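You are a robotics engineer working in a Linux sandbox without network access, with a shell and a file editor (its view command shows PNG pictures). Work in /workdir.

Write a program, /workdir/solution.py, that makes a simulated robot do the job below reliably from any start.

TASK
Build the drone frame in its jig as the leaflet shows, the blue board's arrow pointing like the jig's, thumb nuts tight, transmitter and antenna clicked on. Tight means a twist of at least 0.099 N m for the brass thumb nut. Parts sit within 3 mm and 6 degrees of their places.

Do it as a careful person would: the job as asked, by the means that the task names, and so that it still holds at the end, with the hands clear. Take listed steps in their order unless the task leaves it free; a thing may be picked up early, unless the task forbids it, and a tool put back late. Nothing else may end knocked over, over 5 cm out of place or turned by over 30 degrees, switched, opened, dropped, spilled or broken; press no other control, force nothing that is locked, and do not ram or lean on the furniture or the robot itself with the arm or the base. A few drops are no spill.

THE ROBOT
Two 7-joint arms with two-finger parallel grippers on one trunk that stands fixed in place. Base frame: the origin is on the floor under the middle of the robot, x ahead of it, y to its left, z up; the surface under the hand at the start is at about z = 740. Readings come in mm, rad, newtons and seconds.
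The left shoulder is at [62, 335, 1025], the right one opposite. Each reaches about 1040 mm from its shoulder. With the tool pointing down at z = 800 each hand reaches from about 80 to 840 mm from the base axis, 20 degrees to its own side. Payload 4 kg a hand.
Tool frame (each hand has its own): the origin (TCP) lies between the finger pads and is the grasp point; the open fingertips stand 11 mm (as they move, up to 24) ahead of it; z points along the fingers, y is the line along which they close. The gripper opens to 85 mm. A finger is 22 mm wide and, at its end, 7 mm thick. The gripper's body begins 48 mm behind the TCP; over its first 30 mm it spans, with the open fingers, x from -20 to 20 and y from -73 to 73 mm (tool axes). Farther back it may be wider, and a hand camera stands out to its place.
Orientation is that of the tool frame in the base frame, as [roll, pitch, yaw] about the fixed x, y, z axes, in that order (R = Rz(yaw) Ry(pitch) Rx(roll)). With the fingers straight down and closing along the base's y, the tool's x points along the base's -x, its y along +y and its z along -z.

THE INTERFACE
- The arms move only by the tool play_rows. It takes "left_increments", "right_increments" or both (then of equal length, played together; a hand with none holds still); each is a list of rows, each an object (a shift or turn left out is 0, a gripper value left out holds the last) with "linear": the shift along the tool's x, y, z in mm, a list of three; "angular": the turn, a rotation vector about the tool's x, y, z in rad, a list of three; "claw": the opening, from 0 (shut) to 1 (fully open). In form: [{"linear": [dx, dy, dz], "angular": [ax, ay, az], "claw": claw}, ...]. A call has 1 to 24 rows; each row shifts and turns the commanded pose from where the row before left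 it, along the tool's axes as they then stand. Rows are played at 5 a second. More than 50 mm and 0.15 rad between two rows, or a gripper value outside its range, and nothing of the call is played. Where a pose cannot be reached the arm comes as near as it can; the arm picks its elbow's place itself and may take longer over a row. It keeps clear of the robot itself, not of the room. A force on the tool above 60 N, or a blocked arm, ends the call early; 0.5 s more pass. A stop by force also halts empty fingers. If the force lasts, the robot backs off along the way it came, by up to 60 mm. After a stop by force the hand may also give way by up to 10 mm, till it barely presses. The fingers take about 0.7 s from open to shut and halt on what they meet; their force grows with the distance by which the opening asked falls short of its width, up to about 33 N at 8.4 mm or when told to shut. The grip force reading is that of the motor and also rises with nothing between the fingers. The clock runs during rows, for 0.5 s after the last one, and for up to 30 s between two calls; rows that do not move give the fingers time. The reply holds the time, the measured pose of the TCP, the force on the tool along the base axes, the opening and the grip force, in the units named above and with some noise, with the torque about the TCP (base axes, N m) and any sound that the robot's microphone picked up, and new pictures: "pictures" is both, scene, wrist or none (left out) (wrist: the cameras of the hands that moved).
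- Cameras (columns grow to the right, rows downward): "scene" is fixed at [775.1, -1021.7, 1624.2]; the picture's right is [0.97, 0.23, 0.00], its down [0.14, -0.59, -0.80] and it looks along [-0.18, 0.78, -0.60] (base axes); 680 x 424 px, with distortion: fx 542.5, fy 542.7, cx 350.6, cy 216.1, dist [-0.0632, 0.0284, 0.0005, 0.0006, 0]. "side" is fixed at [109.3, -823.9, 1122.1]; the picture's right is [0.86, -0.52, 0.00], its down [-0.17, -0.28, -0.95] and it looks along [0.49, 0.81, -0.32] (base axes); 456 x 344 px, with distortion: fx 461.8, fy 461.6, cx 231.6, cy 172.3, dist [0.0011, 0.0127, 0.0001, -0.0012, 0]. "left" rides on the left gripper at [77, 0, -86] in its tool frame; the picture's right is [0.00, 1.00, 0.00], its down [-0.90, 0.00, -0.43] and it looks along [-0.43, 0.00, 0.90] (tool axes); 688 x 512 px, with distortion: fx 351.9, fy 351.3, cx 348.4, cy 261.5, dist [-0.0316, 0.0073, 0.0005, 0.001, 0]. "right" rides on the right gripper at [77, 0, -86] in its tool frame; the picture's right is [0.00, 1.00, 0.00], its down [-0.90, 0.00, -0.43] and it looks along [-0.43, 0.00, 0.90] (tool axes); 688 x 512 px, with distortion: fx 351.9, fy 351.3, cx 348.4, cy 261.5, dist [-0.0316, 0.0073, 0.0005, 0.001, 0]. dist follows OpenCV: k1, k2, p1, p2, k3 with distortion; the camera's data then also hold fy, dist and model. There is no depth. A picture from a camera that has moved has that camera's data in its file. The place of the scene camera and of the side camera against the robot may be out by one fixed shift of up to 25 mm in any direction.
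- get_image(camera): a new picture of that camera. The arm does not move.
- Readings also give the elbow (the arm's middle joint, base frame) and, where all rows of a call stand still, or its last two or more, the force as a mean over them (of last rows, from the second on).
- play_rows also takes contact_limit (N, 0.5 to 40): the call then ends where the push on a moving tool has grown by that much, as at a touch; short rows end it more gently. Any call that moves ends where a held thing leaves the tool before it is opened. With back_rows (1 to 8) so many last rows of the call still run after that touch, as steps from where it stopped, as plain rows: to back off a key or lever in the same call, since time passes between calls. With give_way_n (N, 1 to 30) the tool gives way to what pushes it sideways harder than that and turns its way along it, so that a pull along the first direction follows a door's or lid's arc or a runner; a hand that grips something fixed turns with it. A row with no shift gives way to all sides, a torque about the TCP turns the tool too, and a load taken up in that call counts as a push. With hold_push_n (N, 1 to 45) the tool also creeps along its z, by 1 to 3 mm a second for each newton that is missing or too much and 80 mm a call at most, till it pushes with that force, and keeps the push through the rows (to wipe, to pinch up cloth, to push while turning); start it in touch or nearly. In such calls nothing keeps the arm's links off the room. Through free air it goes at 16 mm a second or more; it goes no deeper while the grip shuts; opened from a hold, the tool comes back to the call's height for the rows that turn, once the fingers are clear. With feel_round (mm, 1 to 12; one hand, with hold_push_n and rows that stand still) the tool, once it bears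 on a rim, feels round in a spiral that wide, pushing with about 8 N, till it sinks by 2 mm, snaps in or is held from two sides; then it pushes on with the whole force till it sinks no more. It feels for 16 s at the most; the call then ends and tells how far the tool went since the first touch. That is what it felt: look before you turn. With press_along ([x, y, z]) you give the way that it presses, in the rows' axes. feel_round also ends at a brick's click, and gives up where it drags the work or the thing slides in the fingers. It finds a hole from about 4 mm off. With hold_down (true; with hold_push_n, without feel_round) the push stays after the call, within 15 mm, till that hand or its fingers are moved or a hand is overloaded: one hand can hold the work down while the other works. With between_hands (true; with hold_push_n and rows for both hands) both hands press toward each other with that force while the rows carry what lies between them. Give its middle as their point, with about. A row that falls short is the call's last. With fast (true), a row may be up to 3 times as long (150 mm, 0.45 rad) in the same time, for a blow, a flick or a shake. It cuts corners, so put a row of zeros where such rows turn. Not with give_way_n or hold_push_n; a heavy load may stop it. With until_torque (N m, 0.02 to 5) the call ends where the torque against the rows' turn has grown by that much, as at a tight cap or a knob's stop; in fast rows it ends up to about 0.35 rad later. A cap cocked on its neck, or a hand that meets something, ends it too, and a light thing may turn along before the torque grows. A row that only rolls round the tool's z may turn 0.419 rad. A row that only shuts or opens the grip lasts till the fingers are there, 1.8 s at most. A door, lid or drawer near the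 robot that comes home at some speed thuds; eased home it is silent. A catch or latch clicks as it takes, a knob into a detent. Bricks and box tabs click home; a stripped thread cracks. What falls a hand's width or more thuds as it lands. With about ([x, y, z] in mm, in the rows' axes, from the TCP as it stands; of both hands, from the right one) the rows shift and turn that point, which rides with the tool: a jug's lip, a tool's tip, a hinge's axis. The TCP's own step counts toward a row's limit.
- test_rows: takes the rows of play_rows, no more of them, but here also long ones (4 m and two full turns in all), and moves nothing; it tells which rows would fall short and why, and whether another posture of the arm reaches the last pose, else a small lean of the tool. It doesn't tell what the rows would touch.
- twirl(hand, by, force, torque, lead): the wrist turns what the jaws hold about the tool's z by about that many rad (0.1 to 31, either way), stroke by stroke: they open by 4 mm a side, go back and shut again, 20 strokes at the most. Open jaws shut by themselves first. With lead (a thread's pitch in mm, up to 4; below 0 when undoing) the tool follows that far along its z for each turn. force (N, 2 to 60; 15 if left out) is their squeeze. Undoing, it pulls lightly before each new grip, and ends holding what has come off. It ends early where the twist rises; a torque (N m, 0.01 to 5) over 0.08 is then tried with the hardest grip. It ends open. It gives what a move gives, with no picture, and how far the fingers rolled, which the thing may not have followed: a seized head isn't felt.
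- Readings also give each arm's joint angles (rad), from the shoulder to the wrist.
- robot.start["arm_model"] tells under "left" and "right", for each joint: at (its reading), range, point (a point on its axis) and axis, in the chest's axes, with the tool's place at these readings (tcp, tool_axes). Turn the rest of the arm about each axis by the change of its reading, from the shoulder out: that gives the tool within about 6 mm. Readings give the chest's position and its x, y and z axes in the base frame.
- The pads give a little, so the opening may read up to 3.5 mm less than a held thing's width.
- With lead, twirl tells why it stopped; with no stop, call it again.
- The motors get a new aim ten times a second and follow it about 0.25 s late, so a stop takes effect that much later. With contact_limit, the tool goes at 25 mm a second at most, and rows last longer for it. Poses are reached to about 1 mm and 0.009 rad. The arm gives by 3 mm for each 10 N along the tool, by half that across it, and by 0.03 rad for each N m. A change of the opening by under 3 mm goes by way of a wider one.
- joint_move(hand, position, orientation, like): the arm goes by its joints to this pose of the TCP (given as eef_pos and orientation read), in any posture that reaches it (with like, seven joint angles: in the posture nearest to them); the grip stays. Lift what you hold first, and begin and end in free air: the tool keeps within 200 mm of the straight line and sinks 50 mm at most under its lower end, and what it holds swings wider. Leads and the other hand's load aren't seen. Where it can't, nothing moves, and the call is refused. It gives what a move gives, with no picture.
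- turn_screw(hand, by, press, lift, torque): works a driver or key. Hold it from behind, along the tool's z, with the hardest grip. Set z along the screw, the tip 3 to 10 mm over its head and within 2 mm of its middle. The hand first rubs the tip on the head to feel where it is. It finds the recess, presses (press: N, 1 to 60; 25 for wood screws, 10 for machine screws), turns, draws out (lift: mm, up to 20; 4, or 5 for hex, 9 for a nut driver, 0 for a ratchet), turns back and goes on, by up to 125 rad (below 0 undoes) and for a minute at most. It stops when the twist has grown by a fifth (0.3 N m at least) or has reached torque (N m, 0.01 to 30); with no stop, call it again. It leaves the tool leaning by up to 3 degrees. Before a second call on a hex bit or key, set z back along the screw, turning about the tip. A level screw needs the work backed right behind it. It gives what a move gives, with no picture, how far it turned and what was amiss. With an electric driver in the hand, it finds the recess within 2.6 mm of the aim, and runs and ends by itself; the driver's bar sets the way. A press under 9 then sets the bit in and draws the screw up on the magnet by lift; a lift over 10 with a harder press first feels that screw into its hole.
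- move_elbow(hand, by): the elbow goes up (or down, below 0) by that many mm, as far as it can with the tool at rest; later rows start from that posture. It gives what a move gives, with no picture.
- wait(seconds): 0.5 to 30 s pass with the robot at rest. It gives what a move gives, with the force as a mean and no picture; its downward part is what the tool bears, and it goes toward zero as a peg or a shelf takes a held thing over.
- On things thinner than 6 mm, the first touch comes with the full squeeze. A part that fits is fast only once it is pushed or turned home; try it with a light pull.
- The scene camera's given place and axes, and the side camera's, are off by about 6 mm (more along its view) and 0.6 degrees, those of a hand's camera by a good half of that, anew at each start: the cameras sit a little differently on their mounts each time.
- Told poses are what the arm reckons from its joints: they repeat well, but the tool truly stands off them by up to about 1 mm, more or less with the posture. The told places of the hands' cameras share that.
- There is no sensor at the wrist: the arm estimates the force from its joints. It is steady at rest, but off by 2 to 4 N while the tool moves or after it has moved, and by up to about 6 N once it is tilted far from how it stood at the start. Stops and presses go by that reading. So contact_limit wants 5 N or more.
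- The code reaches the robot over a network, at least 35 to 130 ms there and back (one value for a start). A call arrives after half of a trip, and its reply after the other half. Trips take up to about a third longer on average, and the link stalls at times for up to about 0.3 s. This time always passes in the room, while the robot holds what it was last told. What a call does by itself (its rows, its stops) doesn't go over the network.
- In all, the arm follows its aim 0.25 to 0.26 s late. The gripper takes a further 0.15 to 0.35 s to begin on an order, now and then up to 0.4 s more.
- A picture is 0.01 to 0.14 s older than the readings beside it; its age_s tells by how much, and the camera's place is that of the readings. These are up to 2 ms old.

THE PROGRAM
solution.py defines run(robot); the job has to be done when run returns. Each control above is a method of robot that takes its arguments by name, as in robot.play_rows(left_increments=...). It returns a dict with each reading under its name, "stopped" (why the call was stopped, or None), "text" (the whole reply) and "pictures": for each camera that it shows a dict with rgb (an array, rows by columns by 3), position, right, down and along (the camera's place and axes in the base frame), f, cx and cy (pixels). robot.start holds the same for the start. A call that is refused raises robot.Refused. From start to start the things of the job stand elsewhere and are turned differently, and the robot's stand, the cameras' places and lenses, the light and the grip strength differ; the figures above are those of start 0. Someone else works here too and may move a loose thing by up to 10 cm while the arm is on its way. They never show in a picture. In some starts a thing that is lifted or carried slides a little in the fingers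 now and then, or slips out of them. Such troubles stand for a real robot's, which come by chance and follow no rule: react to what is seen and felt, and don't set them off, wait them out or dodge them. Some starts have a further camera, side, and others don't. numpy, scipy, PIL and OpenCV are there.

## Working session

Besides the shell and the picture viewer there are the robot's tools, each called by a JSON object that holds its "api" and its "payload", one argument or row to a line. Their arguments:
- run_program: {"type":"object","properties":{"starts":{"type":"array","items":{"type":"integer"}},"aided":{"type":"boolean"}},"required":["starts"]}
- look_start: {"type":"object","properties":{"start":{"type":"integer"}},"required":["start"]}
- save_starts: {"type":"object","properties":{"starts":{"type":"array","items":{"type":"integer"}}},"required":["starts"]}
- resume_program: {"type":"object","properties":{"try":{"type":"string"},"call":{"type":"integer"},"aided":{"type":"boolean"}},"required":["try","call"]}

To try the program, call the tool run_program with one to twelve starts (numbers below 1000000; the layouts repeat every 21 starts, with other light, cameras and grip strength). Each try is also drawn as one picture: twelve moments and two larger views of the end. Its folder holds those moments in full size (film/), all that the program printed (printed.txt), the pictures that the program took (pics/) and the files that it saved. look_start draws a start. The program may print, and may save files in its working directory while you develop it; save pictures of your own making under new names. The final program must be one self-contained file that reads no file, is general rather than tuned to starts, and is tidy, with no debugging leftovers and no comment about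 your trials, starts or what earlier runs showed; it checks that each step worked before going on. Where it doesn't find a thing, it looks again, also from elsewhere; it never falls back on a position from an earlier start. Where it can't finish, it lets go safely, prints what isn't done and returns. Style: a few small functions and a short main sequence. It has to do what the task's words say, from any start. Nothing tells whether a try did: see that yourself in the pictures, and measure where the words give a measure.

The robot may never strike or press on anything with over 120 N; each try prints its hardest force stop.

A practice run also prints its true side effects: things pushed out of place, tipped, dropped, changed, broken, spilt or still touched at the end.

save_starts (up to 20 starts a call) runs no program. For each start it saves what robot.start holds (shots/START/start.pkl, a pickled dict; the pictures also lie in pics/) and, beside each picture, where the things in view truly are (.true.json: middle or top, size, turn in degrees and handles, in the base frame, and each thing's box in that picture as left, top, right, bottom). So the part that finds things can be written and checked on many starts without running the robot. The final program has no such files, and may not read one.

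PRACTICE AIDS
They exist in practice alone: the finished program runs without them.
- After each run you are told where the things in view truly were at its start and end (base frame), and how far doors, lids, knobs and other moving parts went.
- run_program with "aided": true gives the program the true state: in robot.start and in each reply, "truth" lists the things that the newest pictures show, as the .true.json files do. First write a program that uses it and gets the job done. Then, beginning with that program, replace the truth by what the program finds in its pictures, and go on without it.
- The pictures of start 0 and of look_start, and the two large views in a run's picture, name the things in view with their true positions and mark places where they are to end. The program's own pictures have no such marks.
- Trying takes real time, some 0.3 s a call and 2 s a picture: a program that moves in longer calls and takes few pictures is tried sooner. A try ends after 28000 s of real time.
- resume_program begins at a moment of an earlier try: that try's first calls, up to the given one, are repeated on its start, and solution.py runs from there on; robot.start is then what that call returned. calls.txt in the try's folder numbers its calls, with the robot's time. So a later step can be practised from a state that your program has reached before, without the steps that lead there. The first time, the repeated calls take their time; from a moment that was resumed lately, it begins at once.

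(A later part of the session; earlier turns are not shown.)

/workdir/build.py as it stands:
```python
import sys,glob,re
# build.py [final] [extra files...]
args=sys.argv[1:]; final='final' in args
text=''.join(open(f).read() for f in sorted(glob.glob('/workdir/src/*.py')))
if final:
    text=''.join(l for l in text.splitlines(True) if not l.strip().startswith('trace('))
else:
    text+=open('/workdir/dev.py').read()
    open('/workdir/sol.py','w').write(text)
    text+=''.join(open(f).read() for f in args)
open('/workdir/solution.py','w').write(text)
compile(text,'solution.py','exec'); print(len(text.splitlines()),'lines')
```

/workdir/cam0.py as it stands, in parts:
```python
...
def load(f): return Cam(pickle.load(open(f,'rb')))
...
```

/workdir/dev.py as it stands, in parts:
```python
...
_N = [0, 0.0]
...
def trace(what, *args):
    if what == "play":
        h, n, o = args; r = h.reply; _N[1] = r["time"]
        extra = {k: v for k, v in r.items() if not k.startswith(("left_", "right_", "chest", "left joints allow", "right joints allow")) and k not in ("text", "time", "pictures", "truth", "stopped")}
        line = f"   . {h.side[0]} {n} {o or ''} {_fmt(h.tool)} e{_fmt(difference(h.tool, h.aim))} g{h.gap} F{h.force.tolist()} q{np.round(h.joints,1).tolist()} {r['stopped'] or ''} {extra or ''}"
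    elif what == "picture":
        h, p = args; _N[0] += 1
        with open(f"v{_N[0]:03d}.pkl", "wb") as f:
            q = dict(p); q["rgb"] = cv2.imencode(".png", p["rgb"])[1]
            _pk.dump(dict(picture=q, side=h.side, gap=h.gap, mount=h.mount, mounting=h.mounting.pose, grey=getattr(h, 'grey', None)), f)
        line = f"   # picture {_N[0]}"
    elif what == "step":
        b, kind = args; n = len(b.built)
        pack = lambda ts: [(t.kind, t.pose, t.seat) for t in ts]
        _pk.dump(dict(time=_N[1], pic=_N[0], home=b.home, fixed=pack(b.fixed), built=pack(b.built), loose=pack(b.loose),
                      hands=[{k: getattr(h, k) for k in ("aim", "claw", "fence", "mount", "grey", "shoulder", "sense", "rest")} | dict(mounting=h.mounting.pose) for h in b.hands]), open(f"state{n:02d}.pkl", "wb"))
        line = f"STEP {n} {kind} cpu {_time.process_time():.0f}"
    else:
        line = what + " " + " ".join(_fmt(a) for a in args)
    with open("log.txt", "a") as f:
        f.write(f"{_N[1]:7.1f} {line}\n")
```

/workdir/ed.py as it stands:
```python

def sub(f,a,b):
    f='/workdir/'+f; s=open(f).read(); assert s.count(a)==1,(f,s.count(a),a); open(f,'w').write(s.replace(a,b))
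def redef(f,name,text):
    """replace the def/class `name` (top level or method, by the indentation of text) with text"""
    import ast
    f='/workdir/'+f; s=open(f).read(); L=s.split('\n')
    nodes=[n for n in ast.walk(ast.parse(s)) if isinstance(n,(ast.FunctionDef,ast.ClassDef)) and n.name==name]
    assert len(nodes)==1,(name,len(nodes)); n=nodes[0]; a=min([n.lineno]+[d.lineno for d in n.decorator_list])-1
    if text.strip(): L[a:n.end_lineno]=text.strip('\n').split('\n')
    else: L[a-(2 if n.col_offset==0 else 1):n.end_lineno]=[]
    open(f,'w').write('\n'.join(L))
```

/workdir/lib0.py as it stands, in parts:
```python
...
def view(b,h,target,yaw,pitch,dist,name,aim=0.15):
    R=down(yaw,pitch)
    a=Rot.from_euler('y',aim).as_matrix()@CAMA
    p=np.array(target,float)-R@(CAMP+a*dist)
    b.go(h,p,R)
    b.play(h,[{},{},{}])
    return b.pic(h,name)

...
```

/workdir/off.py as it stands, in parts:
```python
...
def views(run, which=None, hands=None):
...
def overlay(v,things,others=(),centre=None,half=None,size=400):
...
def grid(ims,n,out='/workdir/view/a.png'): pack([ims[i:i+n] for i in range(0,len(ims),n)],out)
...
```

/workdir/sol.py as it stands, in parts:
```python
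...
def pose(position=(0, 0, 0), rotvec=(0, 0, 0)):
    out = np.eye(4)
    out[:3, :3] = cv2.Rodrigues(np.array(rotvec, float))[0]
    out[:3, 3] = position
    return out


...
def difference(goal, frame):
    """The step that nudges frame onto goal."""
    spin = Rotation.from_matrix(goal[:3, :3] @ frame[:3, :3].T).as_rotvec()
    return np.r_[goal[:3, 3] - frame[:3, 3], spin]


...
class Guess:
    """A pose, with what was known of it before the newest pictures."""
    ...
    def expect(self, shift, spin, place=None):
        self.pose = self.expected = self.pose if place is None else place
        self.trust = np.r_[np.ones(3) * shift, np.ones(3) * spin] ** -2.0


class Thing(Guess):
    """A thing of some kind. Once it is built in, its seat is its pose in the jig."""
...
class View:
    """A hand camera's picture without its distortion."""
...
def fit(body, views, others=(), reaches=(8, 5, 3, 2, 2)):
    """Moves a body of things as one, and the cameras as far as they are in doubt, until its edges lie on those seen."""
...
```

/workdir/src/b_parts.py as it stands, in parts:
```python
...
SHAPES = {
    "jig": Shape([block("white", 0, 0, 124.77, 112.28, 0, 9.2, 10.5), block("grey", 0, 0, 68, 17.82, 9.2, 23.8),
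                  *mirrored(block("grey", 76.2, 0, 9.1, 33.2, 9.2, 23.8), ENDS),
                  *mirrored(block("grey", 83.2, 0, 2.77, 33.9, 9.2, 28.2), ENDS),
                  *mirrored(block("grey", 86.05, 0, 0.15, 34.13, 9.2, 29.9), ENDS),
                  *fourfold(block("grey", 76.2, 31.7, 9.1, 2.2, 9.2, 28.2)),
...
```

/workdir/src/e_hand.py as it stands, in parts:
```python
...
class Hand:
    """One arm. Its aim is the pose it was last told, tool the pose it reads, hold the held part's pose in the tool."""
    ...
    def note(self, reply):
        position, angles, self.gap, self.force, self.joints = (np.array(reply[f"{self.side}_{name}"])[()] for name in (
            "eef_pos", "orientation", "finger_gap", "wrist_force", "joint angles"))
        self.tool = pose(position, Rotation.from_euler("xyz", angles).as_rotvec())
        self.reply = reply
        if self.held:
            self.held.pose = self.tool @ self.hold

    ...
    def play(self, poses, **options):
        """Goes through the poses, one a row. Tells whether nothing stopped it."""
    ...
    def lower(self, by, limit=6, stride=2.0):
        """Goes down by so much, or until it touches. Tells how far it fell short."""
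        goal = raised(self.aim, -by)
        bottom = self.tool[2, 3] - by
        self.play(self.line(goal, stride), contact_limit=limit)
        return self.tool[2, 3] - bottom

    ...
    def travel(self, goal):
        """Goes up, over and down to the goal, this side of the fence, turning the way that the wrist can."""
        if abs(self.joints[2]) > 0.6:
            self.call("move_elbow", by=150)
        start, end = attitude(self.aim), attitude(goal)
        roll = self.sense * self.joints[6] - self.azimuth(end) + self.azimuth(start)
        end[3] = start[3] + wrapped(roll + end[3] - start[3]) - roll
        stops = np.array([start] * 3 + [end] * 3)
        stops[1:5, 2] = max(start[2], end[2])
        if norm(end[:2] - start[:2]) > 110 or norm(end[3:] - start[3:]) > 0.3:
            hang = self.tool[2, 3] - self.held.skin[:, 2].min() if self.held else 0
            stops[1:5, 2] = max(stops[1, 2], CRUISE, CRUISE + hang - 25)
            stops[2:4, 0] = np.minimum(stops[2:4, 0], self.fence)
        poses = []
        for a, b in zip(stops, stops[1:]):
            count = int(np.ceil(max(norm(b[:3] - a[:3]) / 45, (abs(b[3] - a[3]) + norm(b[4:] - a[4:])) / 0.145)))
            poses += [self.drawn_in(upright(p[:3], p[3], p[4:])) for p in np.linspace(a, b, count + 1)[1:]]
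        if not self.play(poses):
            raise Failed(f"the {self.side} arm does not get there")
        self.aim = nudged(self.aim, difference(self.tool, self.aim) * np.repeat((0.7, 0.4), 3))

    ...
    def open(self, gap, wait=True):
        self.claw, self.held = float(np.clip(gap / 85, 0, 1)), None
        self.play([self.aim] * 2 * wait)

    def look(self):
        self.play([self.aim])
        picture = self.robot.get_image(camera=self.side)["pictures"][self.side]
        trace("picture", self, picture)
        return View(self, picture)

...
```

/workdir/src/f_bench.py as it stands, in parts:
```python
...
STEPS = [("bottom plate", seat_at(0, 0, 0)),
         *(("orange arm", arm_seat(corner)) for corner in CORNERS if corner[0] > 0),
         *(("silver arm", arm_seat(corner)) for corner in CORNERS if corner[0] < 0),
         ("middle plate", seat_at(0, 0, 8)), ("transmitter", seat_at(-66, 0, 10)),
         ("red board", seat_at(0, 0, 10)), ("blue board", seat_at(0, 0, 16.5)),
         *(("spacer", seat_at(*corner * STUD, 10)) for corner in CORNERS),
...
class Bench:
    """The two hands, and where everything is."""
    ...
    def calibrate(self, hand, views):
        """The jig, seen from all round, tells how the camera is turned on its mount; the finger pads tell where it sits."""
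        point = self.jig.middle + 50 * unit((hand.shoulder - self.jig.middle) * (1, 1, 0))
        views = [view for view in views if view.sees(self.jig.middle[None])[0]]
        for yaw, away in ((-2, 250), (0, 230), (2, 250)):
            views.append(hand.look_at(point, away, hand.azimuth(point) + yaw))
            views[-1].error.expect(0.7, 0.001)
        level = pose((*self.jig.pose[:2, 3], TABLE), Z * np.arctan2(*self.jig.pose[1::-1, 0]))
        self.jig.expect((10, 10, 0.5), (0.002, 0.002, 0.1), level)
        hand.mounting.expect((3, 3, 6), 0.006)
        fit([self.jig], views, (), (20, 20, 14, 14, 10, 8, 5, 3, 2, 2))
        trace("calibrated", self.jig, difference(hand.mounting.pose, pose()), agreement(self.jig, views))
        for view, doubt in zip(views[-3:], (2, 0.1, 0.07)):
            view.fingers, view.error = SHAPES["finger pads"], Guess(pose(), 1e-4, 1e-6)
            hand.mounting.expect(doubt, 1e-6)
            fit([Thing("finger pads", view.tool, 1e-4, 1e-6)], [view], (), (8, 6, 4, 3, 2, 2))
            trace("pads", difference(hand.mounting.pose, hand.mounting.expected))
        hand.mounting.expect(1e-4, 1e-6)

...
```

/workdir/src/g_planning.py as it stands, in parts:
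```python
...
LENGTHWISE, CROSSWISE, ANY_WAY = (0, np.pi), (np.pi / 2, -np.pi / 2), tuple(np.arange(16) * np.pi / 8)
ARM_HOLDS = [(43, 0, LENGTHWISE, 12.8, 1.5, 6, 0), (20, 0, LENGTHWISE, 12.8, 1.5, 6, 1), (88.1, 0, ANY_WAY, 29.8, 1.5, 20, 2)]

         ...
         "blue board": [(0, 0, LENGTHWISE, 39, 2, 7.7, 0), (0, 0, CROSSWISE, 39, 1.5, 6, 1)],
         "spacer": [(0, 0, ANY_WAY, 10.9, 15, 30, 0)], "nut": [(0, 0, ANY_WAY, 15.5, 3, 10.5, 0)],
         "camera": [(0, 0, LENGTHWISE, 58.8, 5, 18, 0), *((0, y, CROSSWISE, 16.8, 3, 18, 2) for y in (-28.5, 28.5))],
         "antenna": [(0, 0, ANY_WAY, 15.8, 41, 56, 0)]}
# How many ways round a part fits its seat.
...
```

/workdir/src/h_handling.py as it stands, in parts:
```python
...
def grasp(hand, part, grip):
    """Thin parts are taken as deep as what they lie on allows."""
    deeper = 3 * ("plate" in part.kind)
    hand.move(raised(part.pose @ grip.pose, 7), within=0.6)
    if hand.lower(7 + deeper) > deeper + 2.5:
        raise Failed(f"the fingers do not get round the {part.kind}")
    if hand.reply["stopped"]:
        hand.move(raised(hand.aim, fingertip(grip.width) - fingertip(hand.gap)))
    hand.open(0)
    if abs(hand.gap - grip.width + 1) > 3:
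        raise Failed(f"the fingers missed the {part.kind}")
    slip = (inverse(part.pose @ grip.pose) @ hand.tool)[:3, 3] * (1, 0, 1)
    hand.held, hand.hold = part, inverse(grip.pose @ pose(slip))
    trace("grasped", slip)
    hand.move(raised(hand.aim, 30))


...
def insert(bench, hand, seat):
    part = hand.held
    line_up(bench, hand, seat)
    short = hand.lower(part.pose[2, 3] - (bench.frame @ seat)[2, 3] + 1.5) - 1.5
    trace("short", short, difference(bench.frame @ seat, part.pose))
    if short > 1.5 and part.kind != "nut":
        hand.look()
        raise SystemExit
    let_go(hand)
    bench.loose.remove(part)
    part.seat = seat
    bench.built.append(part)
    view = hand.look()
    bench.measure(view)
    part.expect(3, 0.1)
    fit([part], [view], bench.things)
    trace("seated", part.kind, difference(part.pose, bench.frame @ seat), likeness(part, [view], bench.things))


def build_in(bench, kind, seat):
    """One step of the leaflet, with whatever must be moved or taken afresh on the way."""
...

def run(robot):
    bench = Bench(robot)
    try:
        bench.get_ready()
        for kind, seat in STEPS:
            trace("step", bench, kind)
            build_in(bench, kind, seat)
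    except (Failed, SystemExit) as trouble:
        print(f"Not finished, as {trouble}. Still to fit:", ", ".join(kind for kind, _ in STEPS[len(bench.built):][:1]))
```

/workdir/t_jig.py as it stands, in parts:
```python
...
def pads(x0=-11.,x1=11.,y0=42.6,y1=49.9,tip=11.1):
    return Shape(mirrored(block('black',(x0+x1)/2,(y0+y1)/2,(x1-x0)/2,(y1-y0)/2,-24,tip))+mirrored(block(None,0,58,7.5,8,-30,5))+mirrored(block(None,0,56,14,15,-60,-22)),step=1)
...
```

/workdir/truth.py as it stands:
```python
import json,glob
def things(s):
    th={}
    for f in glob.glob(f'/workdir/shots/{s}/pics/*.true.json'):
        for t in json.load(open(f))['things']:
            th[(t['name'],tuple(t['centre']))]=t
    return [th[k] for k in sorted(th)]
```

```bash
cd /workdir && python - <<'E'
from ed import *
sub('src/f_bench.py','''        for view, doubt in zip(views[-3:], (2, 0.1, 0.07)):
            view.fingers, view.error = SHAPES["finger pads"], Guess(pose(), 1e-4, 1e-6)
            hand.mounting.expect(doubt, 1e-6)
            fit([Thing("finger pads", view.tool, 1e-4, 1e-6)], [view], (), (8, 6, 4, 3, 2, 2))
            trace("pads", difference(hand.mounting.pose, hand.mounting.expected))
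''','''        view, pads = views[-1], Thing("finger pads", views[-1].tool, 1e-4, 1e-6)
        view.fingers, view.error = pads.shape, Guess(pose(), 1e-4, 1e-6)
        hand.mounting.expect(2, 1e-6)
        fit([pads], [view], (), (8, 6, 4, 3, 2, 2))
        trace("pads", difference(hand.mounting.pose, hand.mounting.expected))
''')
sub('src/e_hand.py','abs(self.joints[2]) > 0.6','abs(self.joints[2]) > 0.75')
G='src/g_planning.py'
sub(G,"(43, 0, LENGTHWISE, 12.8, 1.5, 6, 0), (20, 0, LENGTHWISE, 12.8, 1.5, 6, 1)","(12, 0, LENGTHWISE, 12.6, 0.8, 5, 0), (43, 0, LENGTHWISE, 12.6, 0.8, 5, 1)")
sub(G,"ANY_WAY, 15.5,","ANY_WAY, 16,"); sub(G,"ANY_WAY, 15.8,","ANY_WAY, 16,")
H='src/h_handling.py'
sub(H,'deeper = 3 * ("plate" in part.kind)','deeper = 3 * ("plate" in part.kind) + 1.5 * ("arm" in part.kind)')
sub(H,'''    short = hand.lower(part.pose[2, 3] - (bench.frame @ seat)[2, 3] + 1.5) - 1.5
    trace("short", short, difference(bench.frame @ seat, part.pose))
    if short > 1.5 and part.kind != "nut":
        hand.look()
        raise SystemExit
''','''    goal = bench.frame @ seat
    for k in range(4):
        short = hand.lower(part.pose[2, 3] - goal[2, 3] + 1.5, 12) - 1.5
        trace("short", part.kind, short, difference(goal, part.pose))
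        if short < 1.2:
            break
        hand.look()
        if part.kind == "nut" or k == 3:
            raise SystemExit
        hand.play([hand.aim] * 2, hold_push_n=10 + 6 * k, feel_round=3, press_along=(-hand.aim[2, :3]).tolist())
        hand.aim = hand.tool
''')
sub(H,'''    part.expect(3, 0.1)
''','''    part.expect(3, 0.1, bench.frame @ seat)
''')
open('dev.py','a').write('''

def resume_bench(robot, run, n):
    import glob
    d = _pk.load(open(f"/workdir/runs/{run}/state{n:02d}.pkl", "rb")); b = Bench.__new__(Bench); b.hands = []
    for side, s in zip(("left", "right"), d["hands"]):
        h = Hand.__new__(Hand); h.__dict__.update(s); h.robot, h.side, h.held, h.hold = robot, side, None, None
        h.mounting = Guess(s["mounting"], 1e-4, 1e-6); b.hands.append(h)
        if robot:
            h.note(robot.start if "left_eef_pos" in robot.start else robot.wait(seconds=0.5)); h.aim = h.tool
    def thing(k, p, seat):
        t = Thing(k, p); t.seat = seat; return t
    b.fixed, b.built, b.loose = ([thing(*a) for a in d[k]] for k in ("fixed", "built", "loose"))
    b.jig, b.home, b.views = b.fixed[0], d["home"], []
    _N.append(d.get("origin", run))
    for i in [*range(1, 10), *range(13, 22)]:
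        v = _pk.load(open(f"/workdir/runs/{_N[2]}/v{i:03d}.pkl", "rb")); p = v["picture"]; p["rgb"] = cv2.imdecode(p["rgb"], 1)
        h = b.hands[v["side"] == "right"]; g = getattr(h, "gap", 85); h.gap = v["gap"]; b.views.append(View(h, p)); h.gap = g
    return b
''')
sub('dev.py',"home=b.home,","home=b.home, **dict(zip(['origin'], _N[2:])),")
open('p_resume.py','w').write('''

def run(robot):
    bench = resume_bench(robot, RUN, STEP)
    try:
        for kind, seat in STEPS[STEP:LAST]:
            trace("step", bench, kind)
            build_in(bench, kind, seat)
    except (Failed, SystemExit) as trouble:
        print("stopped", trouble, len(bench.built))
''')
open('rs','w').write('''#!/usr/bin/env python
# rs RUN STEP [LAST [file]]: build a resume program, print the call number
import sys,pickle,os
run,step=sys.argv[1],int(sys.argv[2]); last=int(sys.argv[3]) if len(sys.argv)>3 else 99
open('/tmp/p_args.py','w').write(f'\\nRUN, STEP, LAST = {run!r}, {step}, {last}\\n')
os.system('python build.py /tmp/p_args.py '+(sys.argv[4] if len(sys.argv)>4 else 'p_resume.py'))
t=pickle.load(open(f'runs/{run}/state{step:02d}.pkl','rb'))['time']
print([l.strip() for l in open(f'runs/{run}/calls.txt') if abs(float(l.split()[1])-t)<0.35],t)
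''')
E
chmod +x rs; ./rs 011_start118 1
```

```text
1263 lines
['108 165.9 s play_rows', '109 166.0 s get_image'] 165.9
```

```bash
cd /workdir && python build.py
```

```text
1251 lines
```

{"api": "run_program", "payload": {
  "starts": [4,116,118]
}}

```text
start 4: the program ran to its end; ended at 251 s after 167 calls; force stops 0; side effects: none; picture: runs/012_start4/film.png
truly, at the start (base frame, mm): bottom plate middle [398.0, 44.0, 765.0], turned 76.0 degrees; middle plate middle [511.0, 206.0, 763.0], turned 100.0 degrees; top plate middle [672.0, 200.0, 754.0], turned -91.0 degrees; orange motor arm middle [460.0, -238.0, 757.0], turned 27.0 degrees; orange motor arm middle [556.0, -523.0, 757.0], turned -153.0 degrees; silver motor arm middle [590.0, -266.0, 757.0], turned 75.0 degrees; silver motor arm middle [665.0, -290.0, 757.0], turned -95.0 degrees; purple spacer middle [321.0, -441.0, 755.0], turned 142.0 degrees; purple spacer middle [372.0, -398.0, 755.0], turned 4.0 degrees; purple spacer middle [528.0, -325.0, 755.0], turned 158.0 degrees; purple spacer middle [499.0, -319.0, 755.0], turned -102.0 degrees; red speed controller middle [581.0, 376.0, 754.0], turned -85.0 degrees; blue flight controller middle [863.0, 284.0, 744.0], turned -62.0 degrees; orange camera middle [750.0, 227.0, 750.0], turned 11.0 degrees; brass thumb nut middle [741.0, -202.0, 745.0], turned 7.0 degrees; brass thumb nut middle [810.0, -410.0, 745.0], turned -19.0 degrees
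truly, at the end (base frame, mm): bottom plate middle [588.0, -50.0, 789.0], turned 90.0 degrees; middle plate middle [511.0, 206.0, 763.0], turned 100.0 degrees; top plate middle [672.0, 200.0, 754.0], turned -91.0 degrees; orange motor arm middle [427.0, -211.0, 757.0], turned 86.0 degrees; orange motor arm middle [640.0, -119.0, 784.0], turned -40.0 degrees; silver motor arm middle [590.0, -266.0, 757.0], turned 75.0 degrees; silver motor arm middle [665.0, -290.0, 757.0], turned -95.0 degrees; purple spacer middle [321.0, -441.0, 755.0], turned 142.0 degrees; purple spacer middle [372.0, -398.0, 755.0], turned 4.0 degrees; purple spacer middle [528.0, -325.0, 755.0], turned 158.0 degrees; purple spacer middle [499.0, -319.0, 755.0], turned -102.0 degrees; red speed controller middle [581.0, 376.0, 754.0], turned -85.0 degrees; blue flight controller middle [863.0, 284.0, 744.0], turned -62.0 degrees; orange camera middle [750.0, 227.0, 750.0], turned 11.0 degrees; brass thumb nut middle [741.0, -202.0, 745.0], turned 7.0 degrees; brass thumb nut middle [810.0, -410.0, 745.0], turned -19.0 degrees
Not finished, as the left arm does not get there. Still to fit: orange arm

start 116: the program ran to its end; ended at 243 s after 139 calls; force stops 0; side effects: fr bottom is still touched; picture: runs/012_start116/film.png
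truly, at the start (base frame, mm): bottom plate middle [634.0, 304.0, 777.0], turned -78.0 degrees; middle plate middle [498.0, 64.0, 757.0], turned -102.0 degrees; top plate middle [696.0, 345.0, 754.0], turned -74.0 degrees; orange motor arm middle [476.0, -118.0, 757.0], turned 34.0 degrees; orange motor arm middle [665.0, -168.0, 757.0], turned -92.0 degrees; silver motor arm middle [588.0, -203.0, 757.0], turned -99.0 degrees; silver motor arm middle [714.0, -191.0, 757.0], turned -89.0 degrees; purple spacer middle [778.0, -233.0, 755.0], turned 99.0 degrees; purple spacer middle [637.0, -309.0, 763.0], turned 53.0 degrees; purple spacer middle [779.0, -385.0, 755.0], turned 91.0 degrees; purple spacer middle [358.0, -215.0, 755.0], turned 174.0 degrees; red speed controller middle [556.0, 465.0, 754.0], turned -82.0 degrees; blue flight controller middle [391.0, 257.0, 744.0], turned -9.0 degrees; orange camera middle [796.0, 429.0, 750.0], turned -128.0 degrees; brass thumb nut middle [505.0, -351.0, 753.0], turned 120.0 degrees; brass thumb nut middle [687.0, 138.0, 754.0], turned 52.0 degrees
truly, at the end (base frame, mm): bottom plate middle [638.0, 50.0, 789.0], turned 90.0 degrees; middle plate middle [498.0, 64.0, 757.0], turned -102.0 degrees; top plate middle [703.0, 346.0, 754.0], turned -74.0 degrees; orange motor arm middle [476.0, -118.0, 757.0], turned 34.0 degrees; orange motor arm middle [665.0, -168.0, 757.0], turned -92.0 degrees; silver motor arm middle [588.0, -203.0, 757.0], turned -99.0 degrees; silver motor arm middle [714.0, -191.0, 757.0], turned -89.0 degrees; purple spacer middle [778.0, -233.0, 755.0], turned 99.0 degrees; purple spacer middle [637.0, -309.0, 763.0], turned 53.0 degrees; purple spacer middle [779.0, -385.0, 755.0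], turned 91.0 degrees; purple spacer middle [358.0, -215.0, 755.0], turned 174.0 degrees; red speed controller middle [556.0, 465.0, 754.0], turned -82.0 degrees; blue flight controller middle [391.0, 257.0, 744.0], turned -9.0 degrees; orange camera middle [796.0, 429.0, 750.0], turned -128.0 degrees; brass thumb nut middle [505.0, -351.0, 753.0], turned 120.0 degrees; brass thumb nut middle [419.0, 2.0, 745.0], turned 42.0 degrees
Not finished, as . Still to fit: bottom plate

start 118: the program ran to its end; ended at 385 s after 285 calls; force stops 0; side effects: fr mid is still touched; picture: runs/012_start118/film.png
truly, at the start (base frame, mm): bottom plate middle [438.0, 294.0, 771.0], turned -158.0 degrees; middle plate middle [647.0, 249.0, 763.0], turned -103.0 degrees; top plate middle [725.0, 291.0, 754.0], turned -89.0 degrees; orange motor arm middle [456.0, 129.0, 757.0], turned 12.0 degrees; orange motor arm middle [414.0, 31.0, 757.0], turned -46.0 degrees; silver motor arm middle [610.0, -191.0, 757.0], turned 68.0 degrees; silver motor arm middle [752.0, -166.0, 757.0], turned 170.0 degrees; purple spacer middle [745.0, -254.0, 755.0], turned 132.0 degrees; purple spacer middle [423.0, -386.0, 755.0], turned 43.0 degrees; purple spacer middle [476.0, -92.0, 755.0], turned -88.0 degrees; purple spacer middle [442.0, -242.0, 755.0], turned 72.0 degrees; red speed controller middle [552.0, 466.0, 754.0], turned -102.0 degrees; blue flight controller middle [595.0, 372.0, 744.0], turned -102.0 degrees; orange camera middle [872.0, 397.0, 750.0], turned 157.0 degrees; brass thumb nut middle [471.0, -353.0, 745.0], turned 20.0 degrees; brass thumb nut middle [731.0, -342.0, 753.0], turned 51.0 degrees
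truly, at the end (base frame, mm): bottom plate middle [637.0, 50.0, 789.0], turned -90.0 degrees; middle plate middle [668.0, 245.0, 763.0], turned -102.0 degrees; top plate middle [739.0, 288.0, 754.0], turned -91.0 degrees; orange motor arm middle [690.0, -19.0, 784.0], turned -41.0 degrees; orange motor arm middle [585.0, -18.0, 784.0], turned -140.0 degrees; silver motor arm middle [584.0, 119.0, 784.0], turned 140.0 degrees; silver motor arm middle [691.0, 119.0, 784.0], turned 40.0 degrees; purple spacer middle [745.0, -254.0, 755.0], turned 132.0 degrees; purple spacer middle [423.0, -386.0, 755.0], turned 43.0 degrees; purple spacer middle [476.0, -92.0, 755.0], turned -88.0 degrees; purple spacer middle [442.0, -242.0, 755.0], turned 72.0 degrees; red speed controller middle [552.0, 466.0, 754.0], turned -102.0 degrees; blue flight controller middle [595.0, 372.0, 744.0], turned -102.0 degrees; brass thumb nut middle [471.0, -353.0, 745.0], turned 20.0 degrees; brass thumb nut middle [731.0, -342.0, 753.0], turned 51.0 degrees; brass thumb nut middle [884.0, -195.0, 745.0], turned 20.0 degrees
Not finished, as the fingers missed the middle plate. Still to fit: middle plate
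```

```bash
cd /workdir; ./lg 012_start4 225 | tail -12; tail -4 runs/012_start4/log.txt | cut -c1-420; echo; W=330 ./lg 012_start116 194; echo; grep -h "short\|seated\| off\|held\|grasped\|TROU" runs/012_start118/log.txt | cut -c1-120; ./lg 012_start118 368
```

```text
 238.5 . l 1 [433.70 -252.10 800.00 y-153.1 l0.1,0.0] e(-0.08 -0.26 0.09 0.01 0.01 0.02) g23.2 F[1.8, 1.7, -0.5] 
 238.5 # picture 36
 238.5 located <orange arm [423.35 -256.36 740.03 y26.9 t-0.0,0.0]> 0.74
 238.5 plan <orange arm [423.35 -256.36 740.03 y26.9 t-0.0,0.0]> -0.90 left [12.00 0.00 25.40 y180.0 l0.0,-0.0] True 1
 240.0 . l 2 [434.40 -250.60 799.80 y-153.1 l0.1,0.0] e(0.34 0.34 -0.63 0.08 0.03 0.04) g23.2 F[0.6, 0.8, 0.2] 
 240.9 . l 1 [434.20 -250.80 773.10 y-153.1 l0.1,0.0] e(0.14 0.14 0.67 0.08 0.03 0.04) g23.2 F[0.5, 0.4, -1.0] 
 243.4 . l 5 {cl: 6} [433.50 -250.20 763.90 y-153.1 l0.1,0.0] e(-0.64 0.66 -0.40 0.07 0.02 0.03) g23.2 F[0.7, -0.1, -1.2] 
 244.9 . l 2 [433.90 -250.30 764.20 y-153.1 l0.1,0.0] e(-0.24 0.56 -0.10 0.07 0.02 0.03) g12.4 F[1.3, 1.2, 1.3] 
 244.9 grasped [-0.15, 0.0, 1.23]
 245.7 . l 1 [433.10 -249.70 793.10 y-153.1 l0.1,0.2] e(-1.04 1.16 -1.20 0.12 0.18 0.03) g12.4 F[-0.6, 1.3, -3.0] 
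 250.7 . l 24 [528.10 -134.50 870.60 y-5.6 l-0.2,-0.1] e(-17.29 -22.67 0.60 -0.28 -0.27 -29.63) g0.0 F[0.1, 0.3, 1.3] stopped in row 22 (left hand): the held thing left the tool; the commanded pose is
 250.7 TROUBLE the left arm does not get there
  244.9 grasped [-0.15, 0.0, 1.23]
  245.7    . l 1  [433.10 -249.70 793.10 y-153.1 l0.1,0.2] e(-1.04 1.16 -1.20 0.12 0.18 0.03) g12.4 F[-0.6, 1.3, -3.0] q[0.9, 1.2, -0.3, 0.7, 0.3, 1.3, 1.6]  
  250.7    . l 24  [528.10 -134.50 870.60 y-5.6 l-0.2,-0.1] e(-17.29 -22.67 0.60 -0.28 -0.27 -29.63) g0.0 F[0.1, 0.3, 1.3] q[0.8, 1.0, 0.2, 0.8, -0.1, 1.3, -0.6] stopped in row 22 (left hand): the held thing left the tool; the commanded pose is now the measured one {'heard': 'thud', 'stopped in row 22 (left hand)': 'the held thing left the tool; the commanded pose is now the measured one'}
  250.7 TROUBLE the left arm does not get there

 194.0 . l 1 [639.50 72.10 792.60 y-89.4 l0.1,0.1] e(0.09 0.77 -0.57 0.22 -0.17 0.01) g58.0 F[-0.5, -1.9, -0.9] 
 195.5 . l 5 {cl: 12} [638.80 71.20 787.50 y-89.4 l0.0,-0.3] e(-0.66 -0.55 4.49 0.07 -0.55 0.01) g58.0 F[-6.7, 0.0, 6.6] 
 195.5 short bottom plate 3.24 (0.40 0.09 -3.29 -0.11 0.58 -0.01)
 196.3 . l 1 [638.60 71.60 783.70 y-89.4 l0.2,0.1] e(-0.86 -0.15 0.69 0.23 -0.13 -0.05) g58.0 F[-2.7, -1.1, 3.2] 
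 196.3 # picture 31
 213.4 . l 2 {'hold_push_n': 10, 'feel_round': 3, 'press_along': [-0.00104814840513023, -0.003935347682362505, 0.9999917071773854]} [637.90 70.60 790.20 y-87.8 l0.2,-0.7] e(-1.56 -1.15 7.19 0.25 -0.94 1.55) g21.6 F[6.2, -3.1, 3.6] {'the left tool went since the first touch': [-0.8, -1.3, 6.7]}
 214.7 . l 4 {cl: 12} [636.40 71.30 790.20 y-87.2 l0.4,-0.4] e(-1.50 0.70 7.42 0.16 0.29 0.63) g0.0 F[0.1, 1.6, 0.1] TOUCH3"}
 214.7 short bottom plate 5.92 (1.94 -0.16 -5.86 -0.47 0.68 -2.18)
 215.8 . l 1 [636.10 70.90 790.30 y-87.3 l0.4,-0.4] e(-0.30 -0.40 0.10 0.00 -0.00 -0.11) g0.0 F[0.7, 1.5, -0.8] stopped in row 1 (left hand): the held thing left the tool; the commanded pose is now the measured one {'stopped in row 1 (left hand)': 'the held thing left the tool; the commanded pose is now the measured one'}
 215.8 # picture 32
 222.0 . l 2 {'hold_push_n': 16, 'feel_round': 3, 'press_along': [0.0059999640000647815, 0.007592443973254728, 0.9999531765170362]} [637.90 66.30 790.20 y-87.1 l0.2,-0.9] e(1.80 -4.60 -0.10 -0.15 -0.47 0.17) g0.0 F[-0.2, -1.0, -1.4] stopped in row 2 (left hand): the held thing left the tool; the commanded pose is now the measure
 223.3 . l 4 {cl: 12} [637.90 66.30 789.90 y-87.2 l0.2,-1.0] e(0.00 0.00 7.12 0.01 -0.11 -0.06) g0.0 F[-4.1, 0.8, 9.3] 
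 223.3 short bottom plate 5.62 (0.23 4.89 -5.62 -0.31 1.26 -2.18)
 224.1 . l 1 [638.00 66.30 789.90 y-87.1 l0.3,-1.0] e(0.10 0.00 7.12 0.06 -0.11 0.06) g0.0 F[-4.3, 0.6, 9.4] 
 224.1 # picture 33
 240.9 . l 2 {'hold_push_n': 22, 'feel_round': 3, 'press_along': [0.002999995500002307, 0.015591951590919641, 0.9998739375904276]} [636.40 65.10 790.00 y-85.9 l-0.1,-1.4] e(-1.50 -1.20 7.22 -0.37 -0.54 1.26) g0.0 F[1.6, -0.8, 6.4] {'the left tool went since the first touch': [-1.4, -1.2, 0.1]}
 242.3 . l 4 {cl: 12} [636.30 65.10 789.80 y-86.7 l-0.0,-1.7] e(-0.10 0.00 7.18 0.13 -0.28 -0.80) g0.0 F[-2.9, 1.2, 14.3] 
 242.3 short bottom plate 5.68 (1.39 6.17 -5.63 -0.06 1.95 -2.70)
 243.1 . l 1 [636.30 65.10 789.80 y-86.8 l-0.0,-1.7] e(-0.10 0.00 7.18 0.13 -0.28 -0.92) g0.0 F[-2.9, 1.2, 14.1] 
 243.1 # picture 34

  147.1 grasped [-0.27, 0.0, 3.42]
  152.0 held (0.89 0.01 -0.08 -0.42 0.37 0.10) 0.46
  152.0 off (1.08 -0.87 -7.72 -0.70 0.27 0.44)
  157.4 held (1.05 0.05 -0.39 0.70 -0.48 0.11) 0.66
  157.4 off (1.12 -0.28 -0.38 0.05 -0.79 0.06)
  161.6 short bottom plate -0.40 (-0.83 0.17 0.39 -0.22 0.18 -0.04)
  164.7 seated bottom plate (0.00 0.00 0.00 0.00 0.00 0.00) 0.70
  178.9 grasped [0.21, -0.0, 0.89]
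  183.1 held (0.97 0.03 0.46 -0.54 0.44 0.44) 0.46
  183.1 off (1.25 0.75 -6.92 0.72 0.13 0.37)
  187.6 held (0.88 -0.06 -0.70 0.39 -0.41 -0.00) 0.54
  187.6 off (1.29 -0.59 -0.30 -0.58 0.13 -0.10)
  193.1 short orange arm 46.88 (-0.72 -0.17 -46.88 -0.19 0.28 -0.10)
  200.1    . r 2 {'hold_push_n': 10, 'feel_round': 3, 'press_along': [-0.0019999986666670968, 0.008592530667198063, 0.99
  200.9 short orange arm -0.52 (-0.46 1.57 0.52 -0.41 0.46 0.41)
  204.0 seated orange arm (-1.08 0.12 -0.50 0.14 -0.16 0.00) 0.61
  220.0 grasped [-0.08, 0.0, 1.14]
  225.1 held (0.03 0.07 0.02 -0.22 -0.19 -0.01) 0.59
  225.1 off (1.32 -1.20 -7.53 0.12 0.03 0.29)
  230.1 held (-0.00 0.02 0.01 -0.19 0.01 0.04) 0.59
  230.1 off (2.20 0.03 0.14 -0.04 0.05 -0.00)
  238.3 short orange arm -0.20 (-1.21 -0.65 0.20 0.21 0.22 0.10)
  241.9 seated orange arm (-0.79 0.08 -0.13 0.08 0.41 -0.44) 0.67
  257.0 grasped [-0.32, -0.0, 1.2]
  287.0 grasped [-0.26, 0.0, 0.75]
  295.2 held (0.48 -0.01 -0.18 0.08 -0.18 -0.11) 0.54
  295.2 off (1.85 0.70 -7.48 0.02 -0.28 0.11)
  302.4 held (0.02 -0.00 -0.04 -0.01 0.00 0.02) 0.56
  302.4 off (-1.41 -2.27 0.33 -0.25 0.12 0.18)
  308.8 short silver arm 46.12 (-0.50 0.22 -46.12 0.11 -0.22 -0.15)
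  316.0    . l 2 {'hold_push_n': 10, 'feel_round': 3, 'press_along': [-4.846383711010205e-17, 0.0005926535550995864, 0.9
  316.8 short silver arm -0.46 (0.49 2.00 0.46 -0.17 0.74 -0.14)
  319.9 seated silver arm (0.03 -0.60 -0.63 -0.07 0.10 -0.30) 0.61
  337.5 grasped [-0.61, -0.0, 1.37]
  342.2 held (1.26 -0.02 0.05 -0.10 -0.05 0.13) 0.57
  342.2 off (-1.90 -3.33 -7.17 -0.07 0.24 0.19)
  350.0 held (-0.05 -0.01 0.06 -0.00 -0.09 0.05) 0.57
  350.0 off (0.46 1.15 -0.19 -0.10 0.03 -0.24)
  362.9 short silver arm -0.26 (-0.32 0.11 0.26 0.17 -0.04 -0.07)
  365.8 seated silver arm (-0.00 -0.26 -0.65 -0.10 -0.13 0.21) 0.62
  384.9 TROUBLE the fingers missed the middle plate
 370.9 . r 20 [500.00 -503.60 941.10 y-0.2 l0.1,0.2] e(0.00 -0.35 1.10 0.09 0.17 -0.23) g21.6 F[0.2, 1.7, 0.7] 
 373.8 . l 12 [545.10 285.10 869.90 y77.2 l2.0,0.2] e(0.53 0.26 -0.10 0.10 -0.11 0.16) g85.1 F[1.3, 0.1, 2.1] 
 374.6 . l 1 [544.80 285.20 869.80 y77.1 l2.0,0.2] e(-0.14 0.18 -0.13 0.06 -0.07 0.04) g85.1 F[1.6, 0.2, 1.6] 
 374.6 # picture 54
 374.6 located <middle plate [647.01 252.03 752.00 y77.0 t1.7,-0.7]> 0.54
 374.6 plan <middle plate [647.01 252.03 752.00 y77.0 t1.7,-0.7]> -0.47 left [0.00 0.00 20.86 y0.0 l-0.0,-0.0] True 1
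 376.5 . l 2 [544.80 285.20 869.90 y77.1 l2.0,0.2] e(-0.14 0.18 -0.03 0.06 -0.07 0.04) g67.2 F[1.6, 0.3, 1.7] 
 378.0 . l 5 [646.60 250.20 808.30 y77.2 l1.9,-0.6] e(0.32 -0.13 0.47 0.16 0.09 0.25) g67.2 F[2.0, 0.1, 0.7] 
 378.8 . l 1 [646.00 250.40 807.40 y77.1 l1.9,-0.6] e(-0.51 0.16 -0.76 0.10 0.05 0.04) g67.2 F[2.1, 0.4, 0.3] 
 378.8 # picture 55
 378.8 located <middle plate [647.33 251.81 751.87 y77.0 t1.8,-0.4]> 0.65
 378.8 plan <middle plate [647.33 251.81 751.87 y77.0 t1.8,-0.4]> -0.36 left [0.00 0.00 20.86 y0.0 l-0.0,-0.0] True 1
 380.0 . l 2 [646.10 250.40 807.50 y77.1 l1.9,-0.6] e(-0.83 0.35 -0.19 0.10 -0.24 0.13) g67.2 F[2.0, 0.4, 0.2] 
 380.8 . l 1 [647.10 250.80 780.00 y76.7 l1.7,-0.3] e(-0.08 -0.35 0.29 -0.12 0.12 -0.27) g67.2 F[1.3, -0.5, 1.1] 
 382.6 . l 6 {cl: 6} [647.10 251.00 769.00 y76.7 l1.7,-0.3] e(-0.04 0.04 -0.87 -0.09 0.09 -0.21) g67.2 F[2.2, -0.3, 1.1] 
 384.9 . l 2 [649.40 250.00 777.00 y76.6 l1.9,-0.7] e(2.26 -0.96 7.13 0.12 -0.26 -0.34) g0.0 F[0.7, 0.6, 12.8] 
 384.9 TROUBLE the fingers missed the middle plate
```

```bash
cd /workdir && python - <<'E'
from truth import things
for s in range(20):
    print(s,' | '.join(f"{t['name'][:3]} {[int(v) for v in t['centre']]} y{t['yaw']:.0f} t{t['tilt']}" for t in things(s) if 'plate' in t['name'] or 'red' in t['name']))
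E
export OMP_NUM_THREADS=1 OPENBLAS_NUM_THREADS=1; python - <<'E'
from off import *
vs=views('012_start118',[55,33,32])+views('012_start116',[31])
grid([overlay(v,[],size=688) for v in vs],2)
E
```

```text
0 bot [419, 146, 770] y-169 t4 | mid [455, 264, 751] y174 t0 | red [508, 450, 754] y-72 t0 | top [673, 354, 754] y-92 t0
1 bot [382, 197, 765] y-47 t0 | mid [633, 220, 765] y23 t1 | red [469, 373, 754] y-88 t0 | top [659, 242, 754] y-78 t0
2 bot [452, 236, 770] y2 t3 | mid [677, 335, 764] y-163 t1 | red [460, 493, 754] y-89 t0 | top [722, 372, 754] y-91 t0
3 bot [398, 135, 770] y-28 t3 | mid [394, 369, 751] y-99 t0 | red [447, 490, 754] y-88 t0 | top [721, 332, 754] y-97 t0
4 bot [398, 44, 765] y76 t0 | mid [511, 206, 763] y100 t0 | red [581, 376, 754] y-85 t0 | top [672, 200, 754] y-91 t0
5 bot [499, 244, 772] y38 t6 | mid [716, 281, 765] y104 t0 | red [574, 460, 754] y-99 t0 | top [716, 330, 754] y-89 t0
6 bot [426, 128, 771] y-95 t14 | mid [546, 167, 763] y102 t0 | red [548, 313, 754] y-91 t0 | top [672, 145, 754] y-90 t0
7 bot [455, 236, 765] y84 t0 | mid [724, 339, 764] y-18 t0 | red [523, 498, 754] y-113 t0 | top [764, 332, 754] y-103 t0
8 bot [449, 143, 765] y120 t0 | mid [641, 379, 765] y26 t1 | red [503, 507, 754] y-93 t0 | top [694, 333, 754] y-110 t0
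9 bot [398, 321, 773] y-163 t6 | mid [731, 417, 758] y177 t16 | red [485, 453, 754] y-80 t0 | top [650, 341, 754] y-89 t0
10 bot [389, 275, 777] y-158 t0 | mid [585, 260, 765] y-164 t1 | red [589, 423, 754] y-98 t0 | top [599, 308, 754] y-81 t0
11 bot [634, 304, 777] y-78 t0 | mid [498, 64, 757] y-102 t7 | red [556, 465, 754] y-82 t0 | top [696, 345, 754] y-74 t0
12 bot [517, 19, 773] y133 t6 | mid [719, 130, 764] y132 t5 | red [546, 346, 754] y-104 t0 | top [752, 189, 754] y-86 t0
13 bot [438, 294, 771] y-158 t5 | mid [647, 249, 763] y-103 t2 | red [552, 466, 754] y-102 t0 | top [725, 291, 754] y-89 t0
14 bot [469, 423, 765] y-91 t0 | mid [676, 388, 762] y76 t1 | red [551, 410, 754] y-85 t0 | top [753, 288, 754] y-85 t0
15 bot [460, 244, 765] y-90 t0 | mid [507, 39, 757] y-90 t12 | red [435, 442, 754] y-119 t0 | top [734, 294, 754] y-79 t0
16 bot [320, 191, 771] y50 t4 | mid [592, 265, 765] y-86 t0 | red [488, 385, 754] y-90 t0 | top [607, 250, 754] y-79 t0
17 bot [473, 228, 777] y154 t0 | mid [676, 174, 765] y-34 t1 | red [628, 328, 754] y-72 t0 | top [677, 218, 754] y-85 t0
18 bot [495, 96, 765] y-91 t0 | mid [761, 112, 765] y98 t1 | red [496, 365, 754] y-102 t0 | top [747, 156, 754] y-94 t0
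19 bot [436, 299, 765] y77 t0 | mid [683, 186, 764] y-134 t3 | red [569, 364, 754] y-90 t0 | top [732, 249, 756] y-87 t4
```

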